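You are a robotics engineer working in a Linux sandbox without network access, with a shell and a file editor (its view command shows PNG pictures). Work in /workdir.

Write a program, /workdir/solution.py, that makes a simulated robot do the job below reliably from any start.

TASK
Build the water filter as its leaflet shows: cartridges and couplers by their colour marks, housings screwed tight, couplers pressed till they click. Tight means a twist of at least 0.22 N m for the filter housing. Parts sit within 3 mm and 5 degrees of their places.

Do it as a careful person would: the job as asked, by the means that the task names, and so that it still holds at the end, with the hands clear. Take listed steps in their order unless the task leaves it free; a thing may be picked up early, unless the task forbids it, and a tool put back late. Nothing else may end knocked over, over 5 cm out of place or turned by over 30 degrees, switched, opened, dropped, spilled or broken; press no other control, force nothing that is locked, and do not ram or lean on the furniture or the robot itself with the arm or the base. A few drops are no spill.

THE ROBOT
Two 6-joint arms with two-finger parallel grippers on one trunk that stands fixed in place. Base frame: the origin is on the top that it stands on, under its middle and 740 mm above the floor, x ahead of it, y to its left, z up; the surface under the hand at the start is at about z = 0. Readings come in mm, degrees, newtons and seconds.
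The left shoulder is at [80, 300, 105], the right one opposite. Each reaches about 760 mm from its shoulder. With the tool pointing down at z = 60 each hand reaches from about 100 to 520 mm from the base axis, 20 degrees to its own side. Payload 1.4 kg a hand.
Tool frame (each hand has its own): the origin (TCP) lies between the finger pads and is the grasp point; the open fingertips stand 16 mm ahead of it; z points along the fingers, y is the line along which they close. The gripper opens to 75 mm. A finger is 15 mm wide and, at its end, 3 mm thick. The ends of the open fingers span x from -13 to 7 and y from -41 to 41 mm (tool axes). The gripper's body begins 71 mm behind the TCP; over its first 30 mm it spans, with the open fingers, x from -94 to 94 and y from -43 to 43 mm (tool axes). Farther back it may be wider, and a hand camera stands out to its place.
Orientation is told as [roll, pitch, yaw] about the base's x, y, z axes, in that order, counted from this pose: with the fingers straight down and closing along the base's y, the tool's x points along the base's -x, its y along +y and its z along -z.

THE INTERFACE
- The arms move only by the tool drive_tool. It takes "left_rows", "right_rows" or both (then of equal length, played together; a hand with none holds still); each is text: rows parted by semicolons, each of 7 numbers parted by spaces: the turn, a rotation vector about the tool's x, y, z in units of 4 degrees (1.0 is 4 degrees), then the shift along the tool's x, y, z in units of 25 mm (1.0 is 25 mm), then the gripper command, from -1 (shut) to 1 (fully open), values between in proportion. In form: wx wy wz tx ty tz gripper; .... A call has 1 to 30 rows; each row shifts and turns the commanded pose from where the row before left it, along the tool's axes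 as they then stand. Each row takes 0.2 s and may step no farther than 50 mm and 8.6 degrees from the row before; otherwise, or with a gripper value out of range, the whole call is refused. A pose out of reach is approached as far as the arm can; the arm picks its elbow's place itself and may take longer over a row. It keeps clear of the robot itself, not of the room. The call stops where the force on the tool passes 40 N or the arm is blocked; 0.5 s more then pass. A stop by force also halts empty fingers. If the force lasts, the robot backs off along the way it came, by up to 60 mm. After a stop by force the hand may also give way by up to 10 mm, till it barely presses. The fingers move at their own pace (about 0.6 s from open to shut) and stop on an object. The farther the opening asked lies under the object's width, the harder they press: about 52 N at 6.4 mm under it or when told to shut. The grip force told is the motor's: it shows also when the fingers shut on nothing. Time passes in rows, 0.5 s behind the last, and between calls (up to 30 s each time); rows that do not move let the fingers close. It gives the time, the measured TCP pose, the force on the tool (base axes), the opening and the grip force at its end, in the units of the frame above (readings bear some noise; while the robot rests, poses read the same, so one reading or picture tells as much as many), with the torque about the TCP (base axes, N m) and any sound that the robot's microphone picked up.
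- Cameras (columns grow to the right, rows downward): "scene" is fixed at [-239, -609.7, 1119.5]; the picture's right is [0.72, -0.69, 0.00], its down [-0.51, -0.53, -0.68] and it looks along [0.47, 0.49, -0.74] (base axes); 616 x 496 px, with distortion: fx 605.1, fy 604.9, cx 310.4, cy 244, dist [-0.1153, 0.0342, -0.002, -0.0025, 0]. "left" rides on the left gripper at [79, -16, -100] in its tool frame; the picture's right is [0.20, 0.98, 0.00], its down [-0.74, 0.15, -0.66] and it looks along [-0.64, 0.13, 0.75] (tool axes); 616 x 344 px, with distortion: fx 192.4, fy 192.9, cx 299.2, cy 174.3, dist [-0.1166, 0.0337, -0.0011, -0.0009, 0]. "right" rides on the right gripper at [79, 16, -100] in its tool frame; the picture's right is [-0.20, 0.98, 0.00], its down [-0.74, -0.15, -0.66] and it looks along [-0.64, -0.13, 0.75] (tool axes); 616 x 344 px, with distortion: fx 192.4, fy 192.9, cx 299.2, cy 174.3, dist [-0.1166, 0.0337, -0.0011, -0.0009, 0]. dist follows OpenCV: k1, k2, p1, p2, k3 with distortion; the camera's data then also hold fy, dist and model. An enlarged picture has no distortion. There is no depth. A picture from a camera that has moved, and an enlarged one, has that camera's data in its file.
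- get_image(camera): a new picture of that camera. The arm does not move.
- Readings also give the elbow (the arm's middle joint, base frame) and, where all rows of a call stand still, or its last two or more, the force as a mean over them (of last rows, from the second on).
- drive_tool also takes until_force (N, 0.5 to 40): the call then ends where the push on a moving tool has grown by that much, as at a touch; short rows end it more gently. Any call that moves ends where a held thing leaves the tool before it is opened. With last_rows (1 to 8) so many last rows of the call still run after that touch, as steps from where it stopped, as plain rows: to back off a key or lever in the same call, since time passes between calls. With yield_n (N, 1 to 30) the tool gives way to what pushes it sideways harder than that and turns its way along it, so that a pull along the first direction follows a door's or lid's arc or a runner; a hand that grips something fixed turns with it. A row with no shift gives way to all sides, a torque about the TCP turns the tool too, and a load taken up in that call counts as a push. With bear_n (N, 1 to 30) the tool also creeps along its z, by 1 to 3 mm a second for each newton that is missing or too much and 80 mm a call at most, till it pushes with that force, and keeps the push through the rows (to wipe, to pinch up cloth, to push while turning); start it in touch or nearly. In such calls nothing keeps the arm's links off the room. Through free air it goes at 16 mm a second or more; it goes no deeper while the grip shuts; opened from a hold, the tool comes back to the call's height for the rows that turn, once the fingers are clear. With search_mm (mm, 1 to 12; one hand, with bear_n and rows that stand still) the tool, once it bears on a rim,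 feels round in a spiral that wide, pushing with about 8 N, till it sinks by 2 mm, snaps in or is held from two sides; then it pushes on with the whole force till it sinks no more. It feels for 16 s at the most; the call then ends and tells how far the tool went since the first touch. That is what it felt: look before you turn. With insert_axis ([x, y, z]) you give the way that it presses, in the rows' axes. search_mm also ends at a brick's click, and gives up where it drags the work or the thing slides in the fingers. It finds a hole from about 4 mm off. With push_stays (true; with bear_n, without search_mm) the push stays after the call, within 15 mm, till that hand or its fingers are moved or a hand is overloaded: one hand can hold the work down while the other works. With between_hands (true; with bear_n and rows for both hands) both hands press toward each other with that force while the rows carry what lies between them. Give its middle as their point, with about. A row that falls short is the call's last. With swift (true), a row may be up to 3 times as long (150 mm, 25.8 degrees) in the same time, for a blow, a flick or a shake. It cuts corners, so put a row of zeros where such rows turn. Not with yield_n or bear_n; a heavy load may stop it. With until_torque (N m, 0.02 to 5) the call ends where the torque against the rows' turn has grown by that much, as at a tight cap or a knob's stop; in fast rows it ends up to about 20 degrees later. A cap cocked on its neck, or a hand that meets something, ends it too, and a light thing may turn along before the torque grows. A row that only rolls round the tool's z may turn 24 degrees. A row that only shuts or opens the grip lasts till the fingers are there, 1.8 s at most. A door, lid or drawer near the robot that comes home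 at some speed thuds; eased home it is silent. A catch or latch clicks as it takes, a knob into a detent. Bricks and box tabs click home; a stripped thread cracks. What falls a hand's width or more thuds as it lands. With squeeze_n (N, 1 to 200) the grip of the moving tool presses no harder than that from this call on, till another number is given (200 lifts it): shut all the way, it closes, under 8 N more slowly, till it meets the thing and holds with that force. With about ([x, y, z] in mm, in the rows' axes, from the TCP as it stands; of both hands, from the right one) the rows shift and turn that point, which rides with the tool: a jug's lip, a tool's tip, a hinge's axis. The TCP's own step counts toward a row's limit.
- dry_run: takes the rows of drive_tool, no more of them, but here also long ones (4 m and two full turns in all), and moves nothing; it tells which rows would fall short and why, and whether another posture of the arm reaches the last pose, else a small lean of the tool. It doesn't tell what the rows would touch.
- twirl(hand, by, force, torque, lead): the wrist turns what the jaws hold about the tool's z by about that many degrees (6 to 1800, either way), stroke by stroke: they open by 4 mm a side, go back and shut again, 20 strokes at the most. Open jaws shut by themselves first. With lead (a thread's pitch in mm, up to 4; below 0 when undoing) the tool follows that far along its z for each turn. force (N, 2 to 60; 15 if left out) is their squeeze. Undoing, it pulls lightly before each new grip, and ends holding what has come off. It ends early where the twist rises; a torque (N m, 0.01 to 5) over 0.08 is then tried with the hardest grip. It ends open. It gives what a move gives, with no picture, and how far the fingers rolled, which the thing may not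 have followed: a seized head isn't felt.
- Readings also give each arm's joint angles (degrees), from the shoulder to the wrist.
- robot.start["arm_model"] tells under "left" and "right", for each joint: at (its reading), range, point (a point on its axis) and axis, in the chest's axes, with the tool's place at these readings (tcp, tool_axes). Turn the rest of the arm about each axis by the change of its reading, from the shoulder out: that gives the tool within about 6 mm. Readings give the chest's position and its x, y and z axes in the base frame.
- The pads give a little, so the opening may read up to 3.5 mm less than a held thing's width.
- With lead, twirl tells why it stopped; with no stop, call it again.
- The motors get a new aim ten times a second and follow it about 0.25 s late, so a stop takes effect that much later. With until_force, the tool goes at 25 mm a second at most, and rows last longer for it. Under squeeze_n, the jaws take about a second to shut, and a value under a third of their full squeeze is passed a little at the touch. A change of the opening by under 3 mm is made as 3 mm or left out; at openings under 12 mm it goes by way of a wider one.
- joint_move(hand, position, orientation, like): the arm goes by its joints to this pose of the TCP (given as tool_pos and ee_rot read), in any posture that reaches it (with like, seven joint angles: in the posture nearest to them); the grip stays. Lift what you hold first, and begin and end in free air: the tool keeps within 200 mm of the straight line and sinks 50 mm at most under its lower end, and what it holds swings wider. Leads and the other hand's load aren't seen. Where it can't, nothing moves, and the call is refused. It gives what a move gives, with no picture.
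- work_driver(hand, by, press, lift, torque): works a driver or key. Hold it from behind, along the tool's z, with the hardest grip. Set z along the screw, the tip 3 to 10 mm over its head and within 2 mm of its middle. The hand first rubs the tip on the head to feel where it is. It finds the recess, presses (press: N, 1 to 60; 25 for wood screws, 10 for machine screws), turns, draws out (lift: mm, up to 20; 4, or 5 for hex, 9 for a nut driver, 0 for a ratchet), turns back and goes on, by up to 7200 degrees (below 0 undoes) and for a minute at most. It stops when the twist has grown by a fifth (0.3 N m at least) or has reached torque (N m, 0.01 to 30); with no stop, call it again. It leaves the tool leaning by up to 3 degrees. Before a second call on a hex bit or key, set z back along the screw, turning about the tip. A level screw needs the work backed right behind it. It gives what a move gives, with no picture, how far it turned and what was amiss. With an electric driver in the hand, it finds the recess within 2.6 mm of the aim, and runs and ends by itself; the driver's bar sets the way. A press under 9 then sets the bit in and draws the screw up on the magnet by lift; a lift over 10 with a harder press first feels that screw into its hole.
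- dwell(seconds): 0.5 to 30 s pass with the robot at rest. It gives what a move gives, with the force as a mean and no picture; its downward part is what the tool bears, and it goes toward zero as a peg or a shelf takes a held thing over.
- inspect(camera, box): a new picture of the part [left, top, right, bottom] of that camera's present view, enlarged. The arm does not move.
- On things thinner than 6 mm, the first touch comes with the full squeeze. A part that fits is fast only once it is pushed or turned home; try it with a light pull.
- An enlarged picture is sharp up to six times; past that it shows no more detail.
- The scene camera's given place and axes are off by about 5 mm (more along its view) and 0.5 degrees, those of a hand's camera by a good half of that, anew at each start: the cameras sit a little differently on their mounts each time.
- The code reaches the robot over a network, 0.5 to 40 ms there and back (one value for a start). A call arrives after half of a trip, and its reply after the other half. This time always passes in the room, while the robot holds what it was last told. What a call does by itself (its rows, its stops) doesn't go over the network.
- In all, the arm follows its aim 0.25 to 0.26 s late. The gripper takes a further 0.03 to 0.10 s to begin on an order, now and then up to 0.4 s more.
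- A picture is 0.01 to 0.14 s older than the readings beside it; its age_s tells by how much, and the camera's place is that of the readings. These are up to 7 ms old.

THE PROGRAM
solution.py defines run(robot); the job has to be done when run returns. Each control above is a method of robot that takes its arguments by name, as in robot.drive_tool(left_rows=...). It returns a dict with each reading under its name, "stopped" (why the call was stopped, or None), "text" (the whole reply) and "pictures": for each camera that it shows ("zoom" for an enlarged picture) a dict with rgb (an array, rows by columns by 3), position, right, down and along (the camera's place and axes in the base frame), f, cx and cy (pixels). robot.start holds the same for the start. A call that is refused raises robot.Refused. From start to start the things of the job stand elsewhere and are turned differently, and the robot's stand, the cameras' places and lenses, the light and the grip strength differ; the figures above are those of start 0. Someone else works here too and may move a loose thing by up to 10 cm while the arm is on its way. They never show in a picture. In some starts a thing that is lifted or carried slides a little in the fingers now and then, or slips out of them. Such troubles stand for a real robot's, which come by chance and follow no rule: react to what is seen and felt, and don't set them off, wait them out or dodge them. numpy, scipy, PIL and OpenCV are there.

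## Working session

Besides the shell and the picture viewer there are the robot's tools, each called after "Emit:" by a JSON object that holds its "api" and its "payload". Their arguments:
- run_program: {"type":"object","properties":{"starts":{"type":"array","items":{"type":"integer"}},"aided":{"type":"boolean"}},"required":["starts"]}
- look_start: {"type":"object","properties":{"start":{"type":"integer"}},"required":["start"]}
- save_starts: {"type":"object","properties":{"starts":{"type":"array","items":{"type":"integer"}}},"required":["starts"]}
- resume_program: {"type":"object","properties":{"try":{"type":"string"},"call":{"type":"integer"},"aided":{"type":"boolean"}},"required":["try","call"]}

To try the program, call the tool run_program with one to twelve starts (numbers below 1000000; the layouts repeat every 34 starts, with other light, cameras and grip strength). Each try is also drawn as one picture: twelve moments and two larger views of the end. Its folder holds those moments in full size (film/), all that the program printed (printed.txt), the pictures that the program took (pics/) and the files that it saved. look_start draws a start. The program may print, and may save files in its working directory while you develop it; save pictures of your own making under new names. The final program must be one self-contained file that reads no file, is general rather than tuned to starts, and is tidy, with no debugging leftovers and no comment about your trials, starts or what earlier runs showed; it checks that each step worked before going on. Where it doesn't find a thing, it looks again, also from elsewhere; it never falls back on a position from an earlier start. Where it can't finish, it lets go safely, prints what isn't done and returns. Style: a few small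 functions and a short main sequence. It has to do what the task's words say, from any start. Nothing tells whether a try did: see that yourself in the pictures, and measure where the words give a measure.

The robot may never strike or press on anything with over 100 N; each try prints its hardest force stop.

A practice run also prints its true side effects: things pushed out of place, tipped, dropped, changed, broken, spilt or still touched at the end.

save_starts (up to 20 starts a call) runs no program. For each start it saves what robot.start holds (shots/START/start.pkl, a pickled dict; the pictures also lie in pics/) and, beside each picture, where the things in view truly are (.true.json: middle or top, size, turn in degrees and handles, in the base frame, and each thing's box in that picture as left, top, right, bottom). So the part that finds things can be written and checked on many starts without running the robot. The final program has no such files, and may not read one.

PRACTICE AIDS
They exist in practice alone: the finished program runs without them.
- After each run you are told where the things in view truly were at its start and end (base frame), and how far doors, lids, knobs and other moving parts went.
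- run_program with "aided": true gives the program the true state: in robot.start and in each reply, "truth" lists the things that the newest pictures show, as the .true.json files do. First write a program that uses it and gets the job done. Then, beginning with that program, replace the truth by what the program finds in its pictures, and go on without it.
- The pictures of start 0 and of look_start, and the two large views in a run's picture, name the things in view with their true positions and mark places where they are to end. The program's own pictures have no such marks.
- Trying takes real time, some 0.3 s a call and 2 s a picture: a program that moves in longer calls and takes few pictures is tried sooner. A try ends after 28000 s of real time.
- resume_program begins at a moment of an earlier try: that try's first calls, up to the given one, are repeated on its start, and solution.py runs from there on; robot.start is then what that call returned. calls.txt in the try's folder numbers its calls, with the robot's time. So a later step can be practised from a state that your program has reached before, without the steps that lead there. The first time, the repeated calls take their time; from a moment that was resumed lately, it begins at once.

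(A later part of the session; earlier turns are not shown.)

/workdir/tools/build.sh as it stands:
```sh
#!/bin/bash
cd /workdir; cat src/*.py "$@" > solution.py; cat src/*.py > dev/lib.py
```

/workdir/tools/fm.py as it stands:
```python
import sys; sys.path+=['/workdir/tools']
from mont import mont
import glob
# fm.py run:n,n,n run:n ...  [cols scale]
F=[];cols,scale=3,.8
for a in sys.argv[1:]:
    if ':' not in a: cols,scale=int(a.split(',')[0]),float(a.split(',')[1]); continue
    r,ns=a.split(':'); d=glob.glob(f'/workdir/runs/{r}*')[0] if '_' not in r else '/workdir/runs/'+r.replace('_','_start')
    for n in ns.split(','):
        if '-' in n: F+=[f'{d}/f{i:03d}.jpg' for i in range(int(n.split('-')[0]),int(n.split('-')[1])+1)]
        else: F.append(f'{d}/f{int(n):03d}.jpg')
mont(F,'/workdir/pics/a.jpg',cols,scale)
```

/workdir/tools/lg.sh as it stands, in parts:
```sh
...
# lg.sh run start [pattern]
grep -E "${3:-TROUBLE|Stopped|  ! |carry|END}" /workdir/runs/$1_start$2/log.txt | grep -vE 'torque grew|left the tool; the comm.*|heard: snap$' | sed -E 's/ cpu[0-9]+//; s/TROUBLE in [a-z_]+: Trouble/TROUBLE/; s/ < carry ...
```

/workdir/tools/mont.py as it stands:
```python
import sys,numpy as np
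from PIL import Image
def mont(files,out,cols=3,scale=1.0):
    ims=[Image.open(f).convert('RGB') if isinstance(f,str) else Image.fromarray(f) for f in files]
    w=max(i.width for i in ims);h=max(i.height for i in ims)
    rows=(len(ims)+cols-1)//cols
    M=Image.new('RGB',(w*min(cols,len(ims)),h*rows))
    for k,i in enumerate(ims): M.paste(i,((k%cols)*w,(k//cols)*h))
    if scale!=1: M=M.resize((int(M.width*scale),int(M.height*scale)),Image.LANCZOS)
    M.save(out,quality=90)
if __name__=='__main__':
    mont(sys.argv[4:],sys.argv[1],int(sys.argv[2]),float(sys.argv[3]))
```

View /workdir/runs/053_start75/film.png

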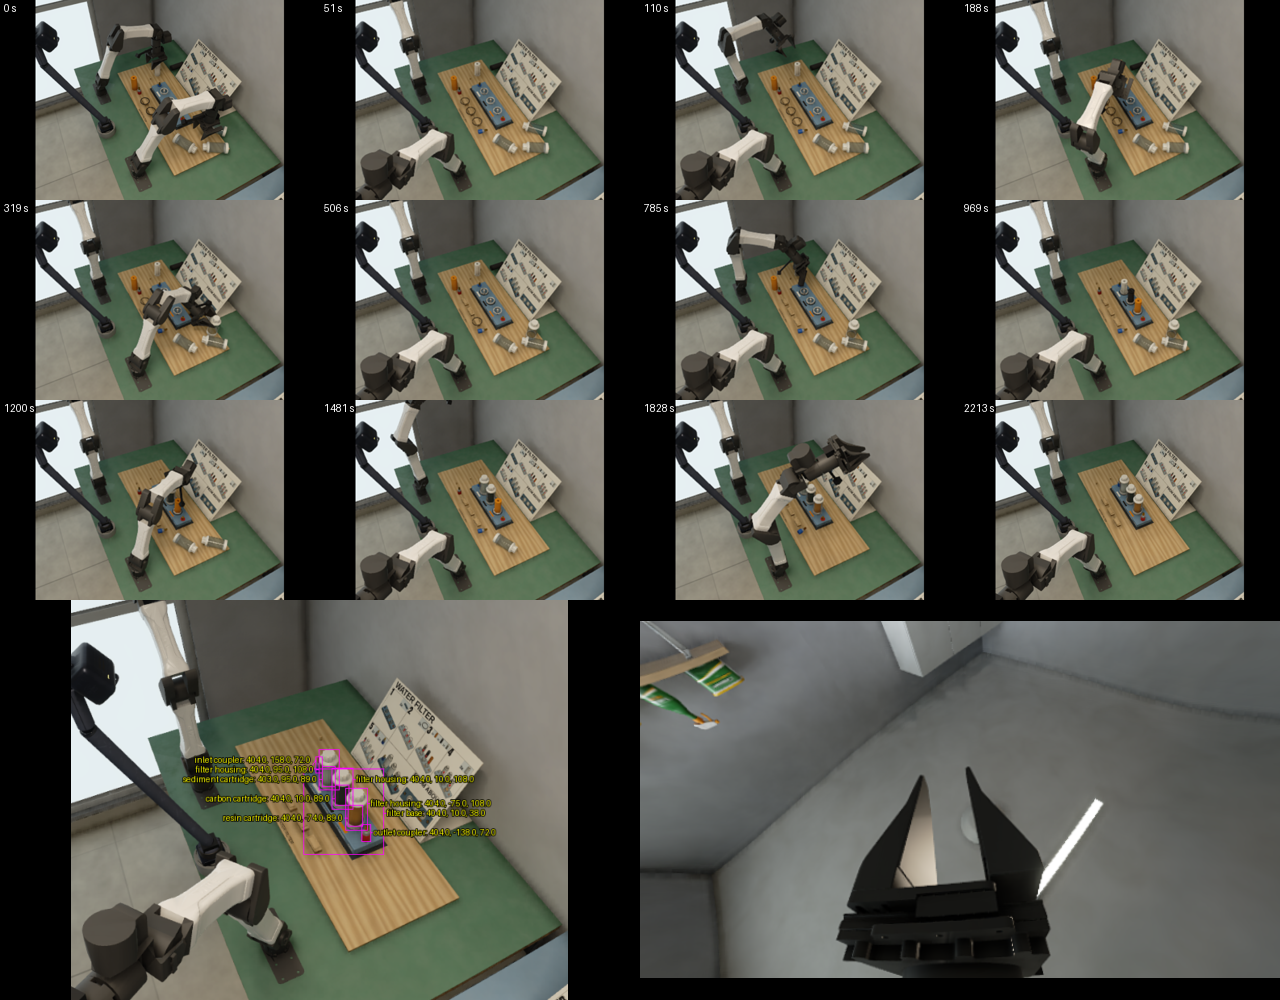

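```bash
cd /workdir && grep -B9 -A6 "! short" runs/053_start98/log.txt | cut -c1-200; echo; sed -n '/^\[1241s\] TROUBLE/,/^\[1349s\] free/p' runs/053_start42/log.txt | cut -c1-200; grep -B14 "^\[1241s\] TROUBLE" runs/053_start42/log.txt | cut -c1-200;  grep -B8 -A6 "short right q \[ 43" runs/053_start42/log.txt | cut -c1-200
```

```text
     settle 8.8 0 miss [ 1.1  0.1 -1.5 -0.   0.2  0.3]
   ! left 1589.5 aim-q [0.13 5.26 4.15 2.73 5.39 0.34] F [0.8, -0.3, 21.1] heard: snap
   relax press t=1589.5 p [413.3 174.1  93.3] F [0.8, -0.3, 21.1] M [-0.32, -0.36, 0.03] open 10.9 55.4 lead [0.13 5.26 4.15 2.73 5.39 0.34]
[1594s cpu123] install red coupler x=148 setbacks=0 state s11 at 1593.8
  f244 red coupler n1 s0.57 at [208.2 143.9  16.1] moved [-0.3 -0.3  2.3] lean 84.4
[1594s cpu125] carry red coupler at [208. 144.  14.] up=False left h47 tilt 70.0 cost 6.9 seat
  f245 red coupler n1 s0.62 at [206.5 145.2  15.4] moved [-1.9  1.   1.6] lean 84.4
     settle 19.8 5 miss [ 1.8 -1.7 10.2 -0.3  0.2  0. ]
  f246 red coupler n1 s0.60 at [206.2 145.4  14.4] moved [-0.3  0.2 -1. ] lean 86.3
   ! short left q [ 36.1   10.65 113.82  61.29  82.15  31.4 ] aim-q [-0.26  7.26  3.41  0.2  -1.14 -0.8 ] goal [ 35.82  18.81 117.48  61.16  80.99  30.51] 6
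[1619s] TROUBLE in carry: Trouble the left arm was stopped: it fell short < check < settle < settle < approach < pick < carry
[1619s cpu125] free_hand left
   relax free_hand t=1619.3 p [241.8 132.8  44.5] F [-0.9, 0.4, 2.2] M [0.07, 0.03, -0.01] open 28.9 0.1 lead [-0.02  0.9   0.25 -0.33 -0.02 -0.09]
[1636s cpu126] free_hand right
[1636s cpu126] find_base 
  f247 base n34 s0.65 at [416.   17.9  94. ] moved [-10.6  -1.4   1.6] lean 0.4

[1241s] TROUBLE in carry: Trouble the white housing cannot be put there as it is held < cheapest < best_pose < carry
[1241s cpu116] free_hand left
[1241s cpu116] free_hand right
   relax free_hand t=1240.8 p [406.9 -84.8  72.4] F [-0.3, -0.4, -6.8] M [0.08, -0.12, -0.06] open 55.4 30.4 lead [-0.22 -1.87 -1.28  0.2  -0.33 -0.33]
  f219 held white housing s0.35 change [ 5.3 -0.7 21.6  0.4 12.6  0.6] opening 55.4
     settle 11.0 1 miss [-1.5 -0.8  0.  -0.1 -0.   0.2]
   relax put_down t=1258.9 p [ 293.  -164.3   53.3] F [1.3, -1.5, 13.4] M [-0.15, 0.17, 0.07] open 55.4 29.7 lead [ 0.42  1.34  2.16 -3.47 -0.78  0.92]
  f220 white housing n1 s0.62 at [ 316.7 -141.4   35.2] moved [-0.1 -0.4 -0.8] lean 89.7
[1282s cpu117] find_base 
  f221 base n34 s0.67 at [386.7 121.   92.2] moved [-8.7  0.2 -0.2] lean 0.2
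  f222 base n1 s0.69 at [386.6 120.7  92.3] moved [-0.1 -0.3  0.1] lean 0.2
[1282s cpu119] install white housing x=85 setbacks=1 state s10 at 1281.5
  f223 white housing n1 s0.75 at [ 316.  -141.8   37.4] moved [-0.7 -0.4  2.2] lean 89.7
  f224 blue coupler n1 s0.56 at [230.4 -88.   18.6] moved [ 0.6  0.8 -2.6] lean 90.3
  f225 red coupler n1 s0.57 at [209.9 297.1  20.4] moved [ 0.3  0.9 -1.2] lean 89.0
[1282s cpu120] carry white housing at [ 316. -142.   38.] up=False right h95 tilt -65.41741792258671 cost 3.9 seat
  f226 white housing n1 s0.59 at [ 316.8 -139.9   36.1] moved [ 0.9  2.  -1.6] lean 89.9
     settle 23.2 0 miss [-0.1 -1.5 -4.3 -0.4  0.7 -0.5]
  f227 white housing n1 s0.43 at [ 317.2 -139.9   34.9] moved [ 0.4  0.1 -1.2] lean 91.3
  f228 white housing n25 s0.43 at [ 317.2 -139.9   35. ] moved [  0.4   0.  -37.9] lean 91.2
     settle 10.0 1 miss [-0.   0.8  2.   0.2 -0.6  1.1]
  f229 held white housing s0.45 change [ 1.6 -0.6  1.1  0.1  2.2  0.3] opening 55.6
  f230 held white housing s0.49 change [21.5  2.1 22.6 -1.  15.9 -1.6] opening 55.6
  f231 base s0.41 change [-2.2  1.3  1.2  0.3 -0.   0.3]
     settle 26.9 0 miss [-0.1 -1.3 -2.8 -0.5  0.2  0.2]
  f232 held white housing s0.51 change [ 0.  -0.1 -0.1 -0.  -0.  -0. ] opening 55.6
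  f233 base s0.53 change [ 0.1  0.6  1.3  0.  -0.  -0.1]
     settle 2.5 5 miss [ 1.1 -0.4 -1.3  0.7  0.4  0.1]
   ! short right q [ 26.11  25.23  77.26  58.01  30.6  105.11] aim-q [ 0.57  5.32  3.28  0.47 12.98 -0.99] goal [ 26.83  30.72  80.77  58.48  44.44 104.06] 22
[1349s] TROUBLE in carry: Trouble the right arm was stopped: it fell short < check < slip_on < carry
[1349s cpu124] free_hand left
[1349s cpu124] free_hand right
   relax free_hand t=1348.9 p [380.5  40.7 232.4] F [-2.0, -1.1, 0.4] M [-0.13, -0.03, -0.03] open 55.6 30.8 lead [ 0.15  0.17  0.23  0.    0.86 -0.06]
  f234 held white housing s0.40 change [29.7  1.6 21.5  0.1 21.4 -0.3] opening 55.6
     settle 12.1 3 miss [ 0.2  0.1 -0.   0.6 -0.3  0.3]
   ! short right q [ 43.24 -10.11 152.5  -20.67 126.53  19.69] aim-q [ 0.09  3.56  2.36 -5.81  2.27  2.81] goal [ 43.31  -6.17 154.94 -26.31 129.04  22.83] 9
   relax put_down t=1374.4 p [ 364.  -134.8   54. ] F [-1.1, -2.4, 3.9] M [0.12, 1.36, 0.28] open 55.6 31.3 lead [-0.01  0.38  0.09  0.17  0.24  0.32]
  f235 white housing n1 s0.31 at [ 427.5 -131.5   40.8] moved [33.3  2.2 -3.6] lean 97.8
  f236 white housing n25 s0.30 at [ 406.6 -138.1   35.5] moved [ 12.4  -4.4 -37.4] lean 87.9
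[1397s cpu125] find_base 
  f237 base n34 s0.68 at [386.6 121.1  92.3] moved [-8.8  0.3 -0.1] lean 0.1
  f238 base n1 s0.70 at [386.5 120.8  92.4] moved [-0.1 -0.3  0.2] lean 0.1
[1397s cpu126] install white housing x=85 setbacks=2 state s11 at 1397.2
  f239 white housing n1 s0.77 at [ 425.8 -139.6   37.8] moved [-1.8 -8.  -3. ] lean 89.8
  f240 blue coupler n1 s0.55 at [232.1 -79.8  19.7] moved [ 2.3  9.  -1.5] lean 90.3
  f241 red coupler n1 s0.54 at [209.9 297.2  20.3] moved [ 0.3  1.  -1.2] lean 88.9
[1397s cpu129] carry white housing at [ 426. -140.   38.] up=False right h95 tilt -70.29668466134149 cost 6.1 seat
  f242 white housing n1 s0.62 at [ 426.8 -137.9   37.6] moved [ 0.9  1.6 -0. ] lean 90.0
     settle 20.1 0 miss [ 0.1  2.3 -2.6  0.5  0.4  0.4]
  f243 white housing n1 s0.55 at [ 426.8 -138.7   38. ] moved [ 0.1 -0.8  0.4] lean 90.1
     settle 9.5 0 miss [ 0.5  1.4 -0.7  0.  -0.3  0.1]
  f244 held white housing s0.50 change [-0.1  3.1  0.9 -0.3  0.  -0.7] opening 55.4
  f245 held white housing s0.54 change [ 1.  -1.4  1.4  0.  -0.   0.1] opening 55.4
  f246 base s0.41 change [-1.8  1.   1.9  0.1 -0.1  0.3]
     settle 3.7 2 miss [ 0.9 -0.5 -2.1 -1.5  0.6  1. ]
  f247 held white housing s0.52 change [-0.1 -0.2 -0.1  0.  -0.   0. ] opening 55.4
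  f248 base s0.42 change [ 1.2 -0.6  2.4  0.3  0.  -0.2]
     settle 1.2 0 miss [-0.3  0.1 -2.4 -1.7  0.5  1.2]
  f249 held white housing s0.60 change [ 0.3  0.3 -0.1 -0.  -0.  -0. ] opening 55.4
  f250 base s0.41 change [ 0.4 -0.5  2.1  0.2 -0.1  0.1]
     settle 2.6 1 miss [ 0.1  0.6 -1.3 -0.   0.2  0.3]
  f251 held white housing s0.61 change [-0.   0.1  0.2  0.  -0.   0. ] opening 55.4
  f252 base s0.41 change [-0.2  0.   2.5  0.1 -0.   0. ]
     settle 1.3 4 miss [-0.1 -0.3 -1.1 -0.5 -0.6  0.4]
  f253 held white housing s0.60 change [-0.  -0.2  0.  -0.   0.  -0. ] opening 55.2
  f254 base s0.41 change [-0.5  0.8  1.9  0.2 -0.3  0.2]
     settle 1.3 4 miss [-0.1 -0.5  0.5  0.   0.2  0.1]
  f255 held white housing s0.61 change [ 0.   0.3 -0.3 -0.  -0.  -0. ] opening 55.2
  f256 base s0.42 change [ 0.6 -1.   1.9  0.2 -0.  -0.2]
     settle 0.4 0 miss [-0.   0.3  0.6  0.1 -0.1  0.3]
   relax slip_on t=1483.5 p [390.2  32.5 144.4] F [2.5, -0.1, 6.4] M [-0.32, 0.27, -0.05] open 55.2 29.8 lead [ 0.36  1.77  1.4  -1.57  1.71 -1.56]
  f257 base s0.40 change [-0.5 -0.9  1.8  0.  -0.  -0. ]
  f258 white housing n2 s0.66 at [388.7  36.3 112.7] moved [-0.2  0.5 -0.7] lean 0.2
    sits white housing True
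[1489s cpu138] screw 
  f259 white housing n1 s0.46 at [388.5  35.2 114.7] moved [-0.3 -0.5  1.3] lean 0.4
     settle 20.6 0 miss [-0.5 -2.5 -3.9  0.2  0.5 -0.3]
  f260 white housing n1 s0.54 at [389.7  37.  113.8] moved [ 1.1  1.8 -0.9] lean 0.7
     settle 11.1 2 miss [-0.1 -0.8 -2.4  1.3 -0.  -0.9]
   relax screw t=1540.4 p [389.   40.7 177. ] F [-8.2, 1.3, 0.4] M [0.17, 0.0, 0.18] open 37.0 21.5 lead [-0.77  1.03 -1.29  1.63 -1.22 -1.29]
     settle 2.5 0 miss [-1.8  1.6 -0.6  0.1 -0.3  0.2]
   relax screw t=1555.0 p [388.9  43.2 176.2] F [-8.3, 1.7, -0.3] M [0.27, 0.07, 0.19] open 37.2 23.5 lead [-0.69  1.42 -1.69  1.79 -1.92 -2.18]
     settle 2.6 2 miss [ 0.8 -0.7  0.7 -0.9  0.3 -0.8]
   relax screw t=1572.8 p [389.2  41.7 175.7] F [-8.2, 0.5, -0.5] M [0.18, 0.1, 0.11] open 36.8 22.2 lead [-0.77  1.26 -1.54  1.96 -1.49 -2.48]
     settle 2.2 0 miss [-1.3  1.5 -1.1  0.1 -0.3  0.3]
   relax screw t=1586.6 p [388.9  43.2 174.7] F [-8.5, 1.5, 0.0] M [0.22, 0.11, 0.18] open 37.2 24.0 lead [-0.69  1.48 -1.81  1.93 -1.68 -2.3 ]
     settle 3.0 1 miss [ 0.8  0.3  2.1  0.  -0.5  0.3]
   relax screw t=1602.0 p [389.1  41.5 177.7] F [-9.5, 1.9, 0.1] M [0.16, 0.11, 0.17] open 37.0 24.2 lead [-0.65  1.54 -1.2   1.87 -1.11 -2.52]
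     settle 2.7 1 miss [-1.7 -0.1  0.5  0.  -0.1 -0.4]
   relax screw t=1616.2 p [388.9  44.  173.3] F [-8.4, 0.6, -0.6] M [0.24, -0.03, 0.17] open 36.8 23.6 lead [-0.67  1.49 -1.66  1.72 -1.74 -2.12]
     settle 1.5 0 miss [-0.8  1.2  0.   0.  -0.3  0.1]
   relax screw t=1631.2 p [389.2  42.9 172.7] F [-8.6, 1.6, -0.4] M [0.2, -0.07, 0.16] open 36.8 24.8 lead [-0.59  0.86 -0.81  0.87 -1.1  -0.98]
     settle 3.2 2 miss [-0.3  0.5  0.7 -0.  -0.3  0.7]
   relax screw t=1647.3 p [389.   42.7 174.4] F [-8.8, 1.7, -0.6] M [0.2, 0.0, 0.17] open 36.8 24.9 lead [-0.68  1.25 -1.13  1.25 -1.42 -2.34]
     settle 1.6 0 miss [-0.4  0.5  1.5 -0.1 -0.6  0.1]
   ! left 1657.0 aim-q [-15.85   8.87 -12.16  15.54 -54.62 -78.19] F [-1.2, 2.2, -0.3] stopped in row 4 (left hand): the torque grew by the amount asked; the commanded pose is now the measured one
   relax screw t=1657.0 p [383.5  37.7 173.4] F [-1.2, 2.2, -0.3] M [0.04, 0.03, -0.05] open 36.8 25.3 lead [0. 0. 0. 0. 0. 0.]
     settle 1.6 0 miss [-0.3  1.  -1.3  0.8 -0.3  1. ]
   relax screw t=1664.1 p [384.   37.5 171.7] F [3.8, -11.6, 4.6] M [0.27, -0.03, 0.7] open 36.8 40.1 lead [-0.73 -1.86  1.05 -1.24 -2.28 -3.02]
    screw turned 732
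[1668s cpu139] install blue coupler x=-148 setbacks=0 state s12 at 1668.4
  f261 blue coupler n1 s0.55 at [232.5 -79.4  18.5] moved [ 0.6  0.9 -2.7] lean 90.2
  f262 red coupler n1 s0.55 at [209.7 296.7  21.1] moved [ 0.1  0.5 -0.5] lean 89.0
[1668s cpu141] carry blue coupler at [232. -80.  21.] up=False left h52 tilt -50.0 cost 5.0 -> table [290. 460.   9.] up=True
  f263 blue coupler n1 s0.39 at [232.9 -79.7  21.1] moved [ 1.   0.5 -0.1] lean 89.3
  f264 blue coupler n25 s0.40 at [232.9 -79.9  21. ] moved [  1.    0.3 -14.4] lean 89.4
     settle 21.4 0 miss [ 2.4  1.  -0.7 -0.  -0.1  0.2]
  f265 blue coupler n1 s0.41 at [237.3 -64.9  26.7] moved [ 4.4 14.8  5.6] lean 82.7
  f266 blue coupler n25 s0.41 at [237.3 -65.   26.7] moved [ 4.4 14.7 -8.7] lean 82.8
     settle 9.9 2 miss [ 1.2  0.6  0.  -0.2  0.3  0.2]
  f267 held lost, opening 0.0
[1695s] TROUBLE in carry: Trouble the blue coupler is not seen in the hand < see_held < see_held < pick < carry
[1695s cpu142] free_hand left
   relax free_hand t=1694.6 p [246.8 -39.6  74.8] F [-1.6, -0.1, -4.6] M [-0.12, 0.05, 0.02] open 0.0 10.5 lead [-0.33 -1.39 -1.41  0.95  0.96 -0.66]
[1714s cpu142] free_hand right
[1714s cpu142] find_base 
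  f268 base n34 s0.66 at [386.7 121.3  92.1] moved [-8.7  0.5 -0.3] lean 0.1
  f269 base n1 s0.68 at [386.6 120.9  92.4] moved [-0.1 -0.4  0.2] lean 0.1
[1714s cpu144] install blue coupler x=-148 setbacks=1 state s13 at 1713.5
[1714s cpu144] examine 
  f270 base s0.53 change [ 0.5  0.7 -1.2  0.1  0.1 -0. ]
  f271 blue coupler n1 s0.14 at [382.2 267.8  67.6] moved [-0.5 -1.1 -4.3] lean 1.3
    sits blue coupler False
  f272 base s0.52 change [ 0.5  0.6 -1.2  0.1  0.1 -0. ]
  f273 blue coupler n2 s0.14 at [382.1 267.9  67.6] moved [-0.7 -1.  -4.3] lean 0.9
    sits blue coupler False
  f274 base s0.49 change [ 0.5  1.3 -0.9  0.2 -0.   0. ]
  f275 blue coupler n2 s0.20 at [380.  269.3  71.1] moved [-2.7  0.3 -0.8] lean 1.6
    sits blue coupler False
  f276 red coupler n1 s0.54 at [209.9 297.2  20.3] moved [ 0.3  0.9 -1.3] lean 89.0
[1752s cpu149] survey ['blue coupler']
  f277 blue coupler n1 s0.55 at [232.7 -79.   17.5] moved [ 0.4  0.2 -1.9] lean 90.2
[1752s cpu153] carry blue coupler at [232. -80.  21.] up=False right h44 tilt 88.7902718020122 cost 9.2 -> table [ 211. -204.   21.] up=False
  f278 blue coupler n1 s0.58 at [231.4 -80.6  19.1] moved [-0.5 -0.3 -2.1] lean 89.5
     settle 19.6 0 miss [-1.9  0.6 -2.2  0.2  0.8  0.2]
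  f279 blue coupler n1 s0.53 at [232.2 -80.9  20.5] moved [ 0.8 -0.3  1.4] lean 90.4
     settle 8.9 0 miss [ 0.4 -0.4 -1.3  0.  -0.1 -0. ]
  f280 held blue coupler s0.65 change [ 0.3 -0.4 -0.3  0.   0.  -0.1] opening 10.8
  f281 held blue coupler s0.63 change [ 0.5 -0.2  0.2  0.   0.  -0.1] opening 10.8
     settle 9.0 1 miss [-0.2  0.8 -0.1  0.  -0.4  0.1]
   relax put_down t=1794.3 p [ 240.6 -171.6   28. ] F [1.4, 2.6, 9.1] M [-0.26, 0.14, -0.04] open 10.8 35.6 lead [-0.61  1.49  1.68 -2.41 -0.86 -0.88]
  f282 blue coupler n1 s0.60 at [ 227.1 -185.1   18.4] moved [-0.4 -0.8 -1.4] lean 90.0
  f283 red coupler n1 s0.53 at [209.9 297.3  20.2] moved [ 0.3  1.  -1.3] lean 89.0
[1800s cpu155] carry blue coupler at [ 227. -185.   18.] up=False left h50 tilt 56.24522933876152 cost 4.1 seat
  f284 blue coupler n1 s0.47 at [ 226.3 -186.    18.5] moved [-0.8 -0.9 -2.8] lean 96.4
  f285 blue coupler n25 s0.47 at [ 226.3 -186.    18.5] moved [ -0.8  -0.8 -16.9] lean 96.7
     settle 25.2 0 miss [-0.9  0.3 -0.7  0.2 -0.2  0.1]
  f286 blue coupler n1 s0.43 at [ 226.1 -185.4   18.1] moved [-0.3  0.6 -0.3] lean 97.6
  f287 blue coupler n25 s0.47 at [ 227.  -184.7   19.9] moved [  0.7   1.3 -15.5] lean 93.2
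     settle 10.9 5 miss [ 1.9  2.7 12.1 -0.5  2.8  0.2]
  f288 held blue coupler s0.34 change [-0.3  1.6  1.4  0.7 -3.3 -1. ] opening 10.6
  f289 held blue coupler s0.41 change [-0.6 -0.6  0.  -0.  -0.   0. ] opening 10.6
  f290 base s0.49 change [ 0.1  0.4  0.7 -0.  -0.1  0. ]
     settle 5.0 5 miss [-0.3 -0.   1.2  0.7  1.6  1. ]
  f291 held blue coupler s0.43 change [ 0.8  0.1 -0.2 -0.  -0.   0. ] opening 10.6
  f292 base s0.46 change [-1.2 -1.5  0.6  0.2  0.1 -0.3]
     settle 2.2 2 miss [0.2 0.2 1.2 0.1 1.  0.6]
  f293 held blue coupler s0.40 change [-0.4  0.  -0.2 -0.  -0.   0. ] opening 10.6
  f294 base s0.47 change [-0.2 -0.3 -0.2  0.   0.4  0.1]
     settle 1.1 1 miss [ 0.3  0.2 -0.4  0.2  1.3  0.5]
   relax slip_on t=1893.6 p [374.8 282.   97.5] F [-0.3, 0.1, 7.1] M [0.0, 0.29, 0.1] open 10.6 35.5 lead [-0.13  1.51  1.54 -1.53  0.4  -0.83]
  f295 base s0.43 change [ 1.2  1.   0.3 -0.1 -0.2  0.2]
  f296 blue coupler n2 s0.52 at [381.9 267.4  72.2] moved [-0.1 -0.2  0.3] lean 1.2
    sits blue coupler True
[1899s cpu162] press 
  f297 blue coupler n1 s0.52 at [382.3 266.   72.1] moved [ 0.3 -1.6  0.2] lean 0.3
     settle 21.2 0 miss [ 2.2  0.  -1.1 -0.  -0.3 -0.1]
  f298 blue coupler n1 s0.51 at [382.1 268.4  72. ] moved [-0.2  2.4 -0.1] lean 0.4
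     settle 9.5 1 miss [ 0.1  1.  -1.3 -0.1  0.6  2. ]
   ! left 1921.9 aim-q [0.12 4.86 4.3  3.87 5.86 0.17] F [0.8, 0.6, 20.5] heard: snap
   relax press t=1921.9 p [376.5 278.7  91.8] F [0.8, 0.6, 20.5] M [-0.23, -0.04, 0.02] open 10.8 51.0 lead [0.12 4.86 4.3  3.87 5.86 0.17]
[1926s cpu162] install red coupler x=148 setbacks=0 state s14 at 1926.2
  f299 red coupler n1 s0.54 at [209.8 296.8  20.7] moved [ 0.2  0.6 -0.9] lean 88.9
[1926s cpu164] carry red coupler at [210. 296.  22.] up=False left h44 tilt -100.0 cost 7.7 -> table [309. 441.  21.] up=False
  f300 red coupler n1 s0.59 at [207.  297.7  19.5] moved [-2.6  1.5 -2.1] lean 89.3
     settle 21.8 0 miss [ 0.8 -1.1 -2.7 -0.4  0.4 -0.4]
  f301 red coupler n1 s0.56 at [207.7 298.2  20. ] moved [0.7 0.5 0.6] lean 89.5
     settle 8.5 0 miss [ 0.4  0.3 -2.3  0.1  0.5 -0. ]
  f302 held red coupler s0.34 change [-0.2 -0.1 -0.6 -0.   0.   0. ] opening 20.6
  f303 held red coupler s0.40 change [-0.2 -0.8 -0.1 -0.   0.   0. ] opening 20.6
     settle 8.9 0 miss [ 1.1 -1.1 -2.3 -0.5 -0.   0.2]
   relax put_down t=1959.0 p [278.8 473.2  26.9] F [2.9, -0.6, 8.4] M [-0.43, -0.17, 0.04] open 20.6 40.0 lead [-0.2   1.38  1.97 -2.53  1.15 -0.61]
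  f304 red coupler n1 s0.63 at [288.9 459.4  19.9] moved [-2.4  0.1 -0.5] lean 89.2
  f305 red coupler n1 s0.55 at [291.7 460.7  18.7] moved [ 2.8  1.2 -1.1] lean 89.6
[1964s cpu166] carry red coupler at [291. 458.  21.] up=False left h51 tilt 50.0 cost 1.8 seat
  f306 red coupler n1 s0.52 at [288.8 458.3  20.9] moved [-2.   0.1 -0.5] lean 90.0
     settle 25.1 0 miss [-0.8 -0.3 -2.4 -0.1  0.3  0.3]
  f307 red coupler n1 s0.50 at [289.4 458.9  21.8] moved [0.6 0.5 0.9] lean 89.1
     settle 10.2 0 miss [-0.   0.4 -1.4 -0.5  0.   0.3]
  f308 held red coupler s0.52 change [ 0.6 -0.3 -0.2  0.1  0.  -0.1] opening 10.8
  f309 held red coupler s0.48 change [ 1.2 -0.5 -0.3 -0.   0.   0. ] opening 10.8
  f310 base s0.59 change [ 0.9  1.6  0.8 -0.3 -0.3  0.4]
     settle 5.8 5 miss [ 0.1  0.3 -5.3  1.7  1.1  2.1]
  f311 held red coupler s0.46 change [ 0.2  0.1 -0.2  0.   0.  -0. ] opening 10.8
  f312 base s0.62 change [ 0.2  1.   0.1 -0.  -0.1  0.1]
     settle 1.9 5 miss [ 0.  -0.1  0.5  1.1  0.4  2.1]
  f313 held red coupler s0.46 change [-0.1 -0.2 -0.   0.   0.  -0. ] opening 10.8
  f314 base s0.62 change [ 0.3  0.1  0.6 -0.  -0.1  0. ]
     settle 0.9 5 miss [ 0.  -0.   0.   1.   0.5  2.1]
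   relax slip_on t=2041.0 p [386.6 -26.8  99.7] F [-1.0, -6.8, 11.1] M [0.11, 0.22, 0.0] open 10.8 36.4 lead [-0.55  1.81  2.04 -1.8  -1.18  0.07]
  f315 base s0.51 change [-0.7 -1.   1.1 -0.2 -0.3  0. ]
  f316 red coupler n2 s0.58 at [391.3 -25.6  72.1] moved [0.3 0.1 0.2] lean 0.1
    sits red coupler True
[2046s cpu172] press 
  f317 red coupler n1 s0.49 at [390.1 -25.   72.3] moved [-0.9  0.7  0.4] lean 0.3
     settle 21.1 0 miss [ 1.  -1.2 -3.5 -0.5  0.3 -0.5]
  f318 red coupler n1 s0.46 at [389.9 -26.3  72.8] moved [-0.2 -1.4  0.5] lean 0.4
     settle 8.9 0 miss [ 0.  -0.1 -2.6  0.   0.3  0.1]
   ! right 2096.3 aim-q [0.09 8.29 6.2  8.31 6.83 0.17] F [0.0, -0.2, 27.5] heard: snap
   relax press t=2096.3 p [385.9 -35.5  87.5] F [0.0, -0.2, 27.5] M [0.32, -0.19, -0.02] open 10.8 50.5 lead [0.09 8.29 6.2  8.31 6.83 0.17]
[2101s cpu172] free_hand left
[2101s cpu172] free_hand right
   relax free_hand t=2101.1 p [390.5 -45.2 152.2] F [-8.5, -3.3, -5.5] M [0.0, -0.07, -0.06] open 28.8 0.1 lead [-0.34  1.04 -1.66  1.68 -0.8  -0.9 ]
[2120s cpu173] END [[1.2, 7.9, 0.0], [15.2, 0.0, 0.0], [0.0, 0.0, 14.6]]
left [[11.8, 3.1, -3.8, -0.2, -1.0, -0.1], [0.2, 0.3, 0.6, 3.2, 0.8, -0.2], [-0.1, -0.1, -0.1, -0.1, -0.2, -0.1], [-0.1, 0.6, -0.3, 0.2, 0.1, 0.0]] [-4.    0.14  3.84]
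right [[4.4, -0.5, -4.4, -0.1, -1.5, 0.1], [0.3, 1.1, -0.0, 1.2, -0.1, 1.3], [-0.1, -0.1, -0.1, -0.1, -0.1, -0.1], [-1.3, 1.2, -0.7, 0.3, 0.0, 0.4]] [-1.89 -1.86  5.28]
   relax screw t=1184.0 p [381.6 211.8 171.2] F [5.1, 3.9, 3.8] M [-0.03, 0.13, -0.59] open 37.4 25.7 lead [0. 0. 0. 0. 0. 0.]
     settle 3.1 1 miss [1.  1.1 1.  1.3 0.4 1.2]
   relax screw t=1195.5 p [379.4 204.5 172.6] F [3.9, -8.0, 4.1] M [0.34, 0.14, 0.63] open 36.8 44.9 lead [-0.68 -1.32  1.15 -1.05 -2.58 -1.95]
    screw turned 735
[1200s cpu114] install white housing x=85 setbacks=0 state s09 at 1199.8
  f213 white housing n1 s0.68 at [ 433.6 -106.2   37.8] moved [-0.  -0.   0.1] lean 90.2
  f214 blue coupler n1 s0.56 at [230.4 -88.   18.6] moved [ 0.6  0.8 -2.6] lean 90.3
  f215 red coupler n1 s0.55 at [209.8 296.8  20.8] moved [ 0.2  0.7 -0.8] lean 89.0
[1200s cpu116] carry white housing at [ 434. -106.   38.] up=False right h95 tilt -70.0 cost 4.0 seat
  f216 white housing n1 s0.57 at [ 434.7 -104.3   37. ] moved [ 1.1  2.  -0.8] lean 90.1
     settle 23.4 0 miss [-1.9  2.  -1.8  0.4  0.4  0.3]
  f217 white housing n1 s0.52 at [ 434.7 -105.1   37.6] moved [ 0.1 -0.9  0.7] lean 90.4
     settle 11.5 0 miss [-0.8  0.2 -0.6 -0.1  0.1 -0.1]
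  f218 held white housing s0.26 change [ -0.6   2.   -4.3  -0.7 -11.1  -1.4] opening 55.4
[1241s] TROUBLE in carry: Trouble the white housing cannot be put there as it is held < cheapest < best_pose < carry
     settle 2.5 5 miss [ 1.1 -0.4 -1.3  0.7  0.4  0.1]
   ! short right q [ 26.11  25.23  77.26  58.01  30.6  105.11] aim-q [ 0.57  5.32  3.28  0.47 12.98 -0.99] goal [ 26.83  30.72  80.77  58.48  44.44 104.06] 22
[1349s] TROUBLE in carry: Trouble the right arm was stopped: it fell short < check < slip_on < carry
[1349s cpu124] free_hand left
[1349s cpu124] free_hand right
   relax free_hand t=1348.9 p [380.5  40.7 232.4] F [-2.0, -1.1, 0.4] M [-0.13, -0.03, -0.03] open 55.6 30.8 lead [ 0.15  0.17  0.23  0.    0.86 -0.06]
  f234 held white housing s0.40 change [29.7  1.6 21.5  0.1 21.4 -0.3] opening 55.6
     settle 12.1 3 miss [ 0.2  0.1 -0.   0.6 -0.3  0.3]
   ! short right q [ 43.24 -10.11 152.5  -20.67 126.53  19.69] aim-q [ 0.09  3.56  2.36 -5.81  2.27  2.81] goal [ 43.31  -6.17 154.94 -26.31 129.04  22.83] 9
   relax put_down t=1374.4 p [ 364.  -134.8   54. ] F [-1.1, -2.4, 3.9] M [0.12, 1.36, 0.28] open 55.6 31.3 lead [-0.01  0.38  0.09  0.17  0.24  0.32]
  f235 white housing n1 s0.31 at [ 427.5 -131.5   40.8] moved [33.3  2.2 -3.6] lean 97.8
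  f236 white housing n25 s0.30 at [ 406.6 -138.1   35.5] moved [ 12.4  -4.4 -37.4] lean 87.9
[1397s cpu125] find_base 
  f237 base n34 s0.68 at [386.6 121.1  92.3] moved [-8.8  0.3 -0.1] lean 0.1
  f238 base n1 s0.70 at [386.5 120.8  92.4] moved [-0.1 -0.3  0.2] lean 0.1
```

```bash
cd /workdir && f(){ grep -B$3 -A$4 "^\[$2s\] TROUBLE" runs/053_start$1/log.txt | grep -v relax | sed -E 's/ cpu[0-9]+//; s/\[ +/[/g; s/  +/ /g' | cut -c1-140; echo; }; f 75 573 9 0; f 75 1815 7 0; f 38 355 8 0; f 45 2078 7 0; f 101 631 19 0
```

```text
 f112 base s0.63 change [-0.5 -1.4 -2.4 -0.4 0.1 -0.2]
 settle 5.4 3 miss [0.2 0.3 -0.5 0.5 -0.4 0.7]
 f113 held black ring s0.68 change [0.1 -0.3 0. 0. -0. 0. ] opening 4.0
 f114 base s0.61 change [0.2 0.3 0.5 -0.3 -0.2 0.1]
 settle 1.1 3 miss [-0.1 0.1 -1.9 0.3 -0.3 -0.3]
 settle 2.8 2 miss [-0.3 -0.3 1. -0.1 -0.2 1.6]
 f115 base s0.70 change [0.4 0.8 1.8 0.2 -0.6 -0.1]
 f116 black ring n38 s0.64 at [403.1 -80.8 48.9] moved [0.1 -1.4 6.9] lean 13.2
 sits black ring False
[573s] TROUBLE in carry: Trouble the black ring does not sit right < carry

 f277 red coupler n1 s0.56 at [274.6 178.9 34.2] moved [0.4 1.1 -1.2] lean 0.9
[1783s] carry blue coupler at [273. -145. 21.] up=False right h47 tilt 70.0 cost 6.9 seat
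 f278 blue coupler n1 s0.60 at [271.5 -144.5 19.4] moved [-1.8 0.7 -2. ] lean 89.1
 settle 23.2 0 miss [-0.7 0.9 -1.3 0. 0.1 0.2]
 f279 blue coupler n1 s0.58 at [272.4 -145.6 19.2] moved [0.9 -1. -0.1] lean 91.0
 settle 10.2 5 miss [0.5 -0.9 9.8 1.2 -0.2 0.4]
 f280 held lost, opening 0.0
[1815s] TROUBLE in carry: Trouble the blue coupler is not seen in the hand < see_held < see_held < pick < carry

 settle 6.4 3 miss [0.1 -0.1 1. 0.1 -0.4 -0.2]
 f65 held black ring s0.68 change [0.2 -0.3 0.3 0. 0. -0. ] opening 4.0
 f66 base s0.70 change [-0.8 0.1 -1.7 -0.1 -0.1 0.2]
 settle 0.7 0 miss [0.6 0. 0.9 0.3 -0.5 -0.3]
 settle 2.8 1 miss [-0.5 -0.1 1.4 0.3 -0.6 -0. ]
 f67 base s0.70 change [1.3 -0.2 -1.2 0.1 -0. -0.1]
 f68 black ring n38 s0.71 at [426.7 -46.1 48.9] moved [1.8 1.2 6.9] lean 16.8
 sits black ring False
[355s] TROUBLE in carry: Trouble the black ring does not sit right < carry

[2015s] carry red coupler at [174. 237. 11.] up=False right h8 tilt 130.0 cost 24.6 -> table [380. -264. 21.] up=False
 f295 red coupler n1 s0.52 at [173.5 237.3 1.8] moved [-0.4 0.6 -9.3] lean 94.6
 settle 26.6 0 miss [0. -1.2 -2. -0.3 0. -0.4]
 f296 red coupler n1 s0.30 at [173.6 236.7 0.4] moved [0.2 -0.7 -1.4] lean 94.0
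 f297 red coupler n25 s0.31 at [173.6 236.7 0.4] moved [0.2 -0.7 -26. ] lean 94.0
 settle 10.9 5 miss [-3.2 5.2 9.3 1. 0.9 0.9]
 f298 held red coupler s0.42 change [-5.1 0.4 5.8 -1.2 18.9 -1.4] opening 22.1
[2078s] TROUBLE in carry: Trouble the red coupler cannot be put there as it is held < cheapest < best_pose < put_down < carry

 f129 held black cartridge s0.65 change [0.5 0.3 -0. 0. 0. 0. ] opening 34.5
 f130 held black cartridge s0.57 change [0.1 0. 0.1 0. -0. 0. ] opening 34.5
 f131 base s0.64 change [-0.5 -0.1 0.4 -0.3 -0.1 0.1]
 settle 5.2 5 miss [-0.4 0.7 -2.3 -0.7 1.2 -1.2]
 f132 held black cartridge s0.45 change [-2.8 -0. -2.9 0.1 -3.3 0.3] opening 34.5
 f133 base s0.65 change [-0.2 0.9 0.4 -0.3 0.1 0.2]
 settle 4.2 3 miss [0.2 -0.3 -0.1 0.9 0.6 -1.7]
 f134 held black cartridge s0.40 change [-1.7 0.1 -4.6 -0.1 -2.7 -0.2] opening 34.5
 f135 base s0.59 change [0.2 0.2 0.4 -0.2 0.2 0. ]
 settle 4.7 5 miss [0.7 0.9 -0.6 1.5 0.5 -2. ]
 f136 held black cartridge s0.36 change [4.3 -0.5 7.5 0.2 5.8 0.3] opening 34.5
 f137 base s0.57 change [-0.3 0.4 0.5 -0.3 0.4 0.1]
 settle 8.6 1 miss [-0.2 0. 0.1 -0.8 -1.2 -0.3]
 f138 held black cartridge s0.45 change [-3.2 0.1 -2.8 -0. -3.4 -0. ] opening 34.5
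 f139 base s0.64 change [0.2 0.4 0.3 -0.3 0.3 -0. ]
 settle 4.3 5 miss [-1.3 -0.5 0.1 0.2 0.4 0. ]
 f140 held black cartridge s0.40 change [3. -0.2 2.8 0. 3.1 -0. ] opening 34.5
 f141 base s0.60 change [0.2 -0.4 0.3 -0.2 0.2 0. ]
 settle 4.1 5 miss [-0.6 -0.2 0.2 -0.7 -0.4 0.3]
[631s] TROUBLE in carry: Trouble the black cartridge cannot be lined up < align < slip_on < carry
```

```bash
cd /workdir && cat tools/rs.sh; grep -n "install blue coupler" runs/053_start75/log.txt | head -2; grep -n "install red coupler" runs/053_start98/log.txt | head -1; python3 tools/fm.py 053_101:129,130,132,134,136,138 3,0.7
```

```text
#!/bin/bash
# rs.sh run start state 'python body using b'
cd /workdir; cat > dev/r1.py <<EOF

def run(robot):
    b = load(robot, '/workdir/runs/$1_start$2/$3.pkl')
    try:
$(echo "$4" | sed 's/^/        /')
    except Exception: print(traceback.format_exc()[-600:])
    print(f'[{clock():.0f}s] END')
EOF
tools/build.sh dev/hook.py dev/r1.py
t=$(grep "state $3 at" runs/$1_start$2/log.txt | sed 's/.* at //'); grep " $t s " runs/$1_start$2/calls.txt | tail -1
463:[1783s cpu144] install blue coupler x=-148 setbacks=0 state s11 at 1782.8
480:[1840s cpu150] install blue coupler x=-148 setbacks=1 state s12 at 1840.1
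429:[1594s cpu123] install red coupler x=148 setbacks=0 state s11 at 1593.8
```

View /workdir/pics/a.jpg

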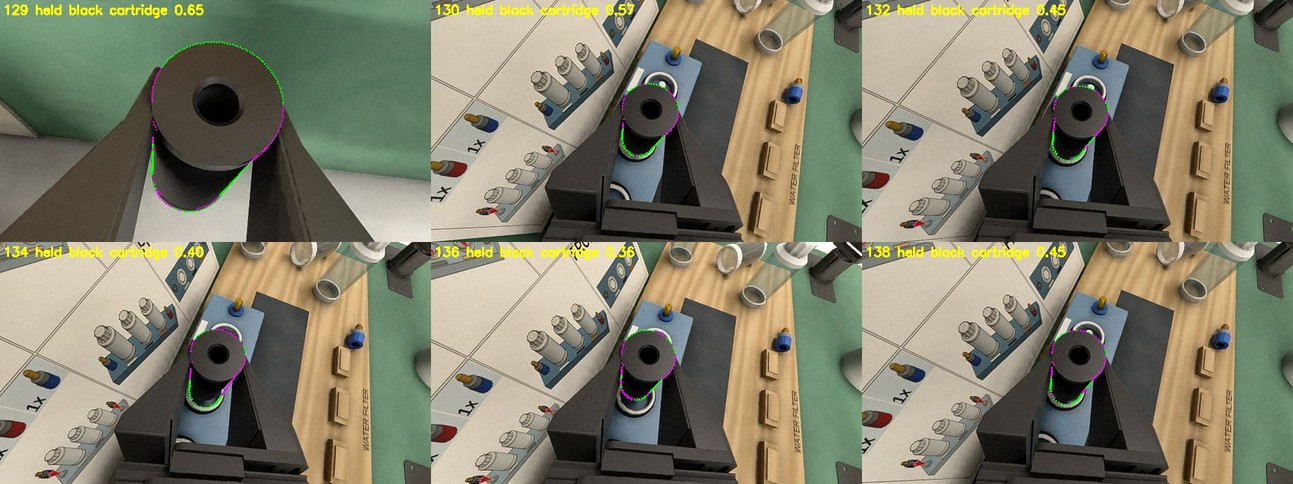

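```bash
cd /workdir && tools/rs.sh 053 75 s11 '
VERBOSE.append(1)
_s2 = Arm.send
def s2(self, aims, give=5, **o):
    r = _s2(self, aims, give, **o)
    t = [l for l in self.reply["text"].splitlines() if not l.startswith(("left_", "right_", "chest", "clock"))]
    print("   send", len(aims), "t", self.reply["clock"], "p", self.T[:3,3].round(1), "q", self.q.round(1), "lead", (self.aim-self.q).round(1), "F", self.reply[self.name+"_force"], " ".join(t)[:150])
    return r
Arm.send = s2
globals()["VERBOSE"] = VERBOSE
b.refresh()
part = [p for p in b.parts if p.name == "blue coupler"][0]
m = plan(b, part, b.base.T @ shift(-148, 0, 5), 0)
print(m.cost, m.arm.name, m.grasp.tilt)
approach(b, m.arm, part, m.grasp, m.start)
a = m.arm
for _ in range(2): a.send([a.aim]*5)
B = a.balls(a.q, a.width)
for t in b.things(part): 
    d = t.distance(B[:-UPPER_ARM,:3]) - B[:-UPPER_ARM,3]; print(t.name, d.min().round(1), d.argmin()-len(B))
snap(b, a.T[:3,3], 150)
'
```

```text
999 1782.8 s drive_tool
```

Emit:
{"api": "resume_program", "payload": {"try": "053_start75", "call": 998}}

```text
start 75: the program ran to its end; ended at 1781 s after 0 calls; force stops 0; side effects: none; picture: runs/054_start75/film.png
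truly, at the start (base frame, mm): filter base middle [404.0, 10.0, 38.0], turned -90.0 degrees; seal ring middle [274.0, 95.0, 23.0], turned -90.0 degrees; sediment cartridge middle [451.0, 287.0, 57.0], turned -153.0 degrees; seal ring middle [274.0, 10.0, 23.0], turned -90.0 degrees; carbon cartridge middle [607.0, 297.0, 18.0], turned 91.0 degrees; resin cartridge middle [263.0, 232.0, 57.0], turned 150.0 degrees; filter housing middle [531.0, -267.0, 37.0], turned -48.0 degrees; filter housing middle [466.0, -369.0, 38.0], turned 141.0 degrees; filter housing middle [339.0, -283.0, 38.0], turned -55.0 degrees; outlet coupler middle [274.0, 180.0, 36.0], turned -90.0 degrees; water filter board middle [379.0, 10.0, 12.0], turned -90.0 degrees; water filter leaflet middle [649.0, 10.0, 133.0], turned -90.0 degrees
truly, at the end (base frame, mm): filter base middle [404.0, 10.0, 38.0], turned -90.0 degrees; sediment cartridge middle [403.0, 95.0, 89.0], turned 176.0 degrees; carbon cartridge middle [404.0, 10.0, 89.0], turned 22.0 degrees; seal ring middle [404.0, -74.0, 42.0], turned -52.0 degrees; resin cartridge middle [403.0, -74.0, 89.0], turned 61.0 degrees; filter housing middle [404.0, 10.0, 108.0], turned 131.0 degrees; filter housing middle [404.0, 95.0, 108.0], turned -123.0 degrees; filter housing middle [404.0, -75.0, 108.0], turned -132.0 degrees; inlet coupler middle [276.0, -142.0, 21.0], turned 80.0 degrees; outlet coupler middle [274.0, 180.0, 36.0], turned -90.0 degrees; water filter board middle [379.0, 10.0, 12.0], turned -90.0 degrees; water filter leaflet middle [649.0, 10.0, 133.0], turned -90.0 degrees
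```

```bash
cd /workdir && cat runs/054_start75/log.txt runs/054_start75/printed.txt | cut -c1-200 | tail -20; sed -n '995,1001p' runs/053_start75/calls.txt
```

```text
Traceback (most recent call last):
  File "solution.py", line 1967, in run
    VERBOSE.append(1)
    ^^^^^^^^^^^^^^
AttributeError: 'bool' object has no attribute 'append'

[1781s] END
995 1777.3 s drive_tool
996 1778.5 s drive_tool
997 1779.4 s drive_tool
998 1780.7 s drive_tool
999 1782.8 s drive_tool
1000 1782.9 s inspect
1001 1783.3 s inspect
```

```bash
cd /workdir && sed -i '/VERBOSE.append/d; s/globals()\["VERBOSE"\] = VERBOSE/globals()["VERBOSE"] = True/' dev/r1.py && tools/build.sh dev/hook.py dev/r1.py
```

```text
(no output)
```

Emit:
{"api": "resume_program", "payload": {"try": "053_start75", "call": 999}}

```text
start 75: the program ran to its end; ended at 1813 s after 20 calls; force stops 0; side effects: filter base is still touched; picture: runs/055_start75/film.png
truly, at the start (base frame, mm): filter base middle [404.0, 10.0, 38.0], turned -90.0 degrees; seal ring middle [274.0, 95.0, 23.0], turned -90.0 degrees; sediment cartridge middle [451.0, 287.0, 57.0], turned -153.0 degrees; seal ring middle [274.0, 10.0, 23.0], turned -90.0 degrees; carbon cartridge middle [607.0, 297.0, 18.0], turned 91.0 degrees; resin cartridge middle [263.0, 232.0, 57.0], turned 150.0 degrees; filter housing middle [531.0, -267.0, 37.0], turned -48.0 degrees; filter housing middle [466.0, -369.0, 38.0], turned 141.0 degrees; filter housing middle [339.0, -283.0, 38.0], turned -55.0 degrees; outlet coupler middle [274.0, 180.0, 36.0], turned -90.0 degrees; water filter board middle [379.0, 10.0, 12.0], turned -90.0 degrees; water filter leaflet middle [649.0, 10.0, 133.0], turned -90.0 degrees
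truly, at the end (base frame, mm): filter base middle [404.0, 10.0, 38.0], turned -90.0 degrees; seal ring middle [404.0, 10.0, 42.0], turned -139.0 degrees; sediment cartridge middle [403.0, 95.0, 89.0], turned 176.0 degrees; seal ring middle [403.0, 96.0, 42.0], turned -125.0 degrees; carbon cartridge middle [404.0, 10.0, 89.0], turned 22.0 degrees; seal ring middle [404.0, -74.0, 42.0], turned -52.0 degrees; resin cartridge middle [404.0, -74.0, 89.0], turned 61.0 degrees; filter housing middle [404.0, 10.0, 108.0], turned 131.0 degrees; filter housing middle [404.0, 95.0, 108.0], turned -123.0 degrees; filter housing middle [404.0, -75.0, 108.0], turned -132.0 degrees; inlet coupler middle [276.0, -142.0, 21.0], turned 80.0 degrees; outlet coupler middle [274.0, 180.0, 36.0], turned -90.0 degrees; water filter board middle [379.0, 10.0, 12.0], turned -90.0 degrees; water filter leaflet middle [649.0, 10.0, 133.0], turned -90.0 degrees
```

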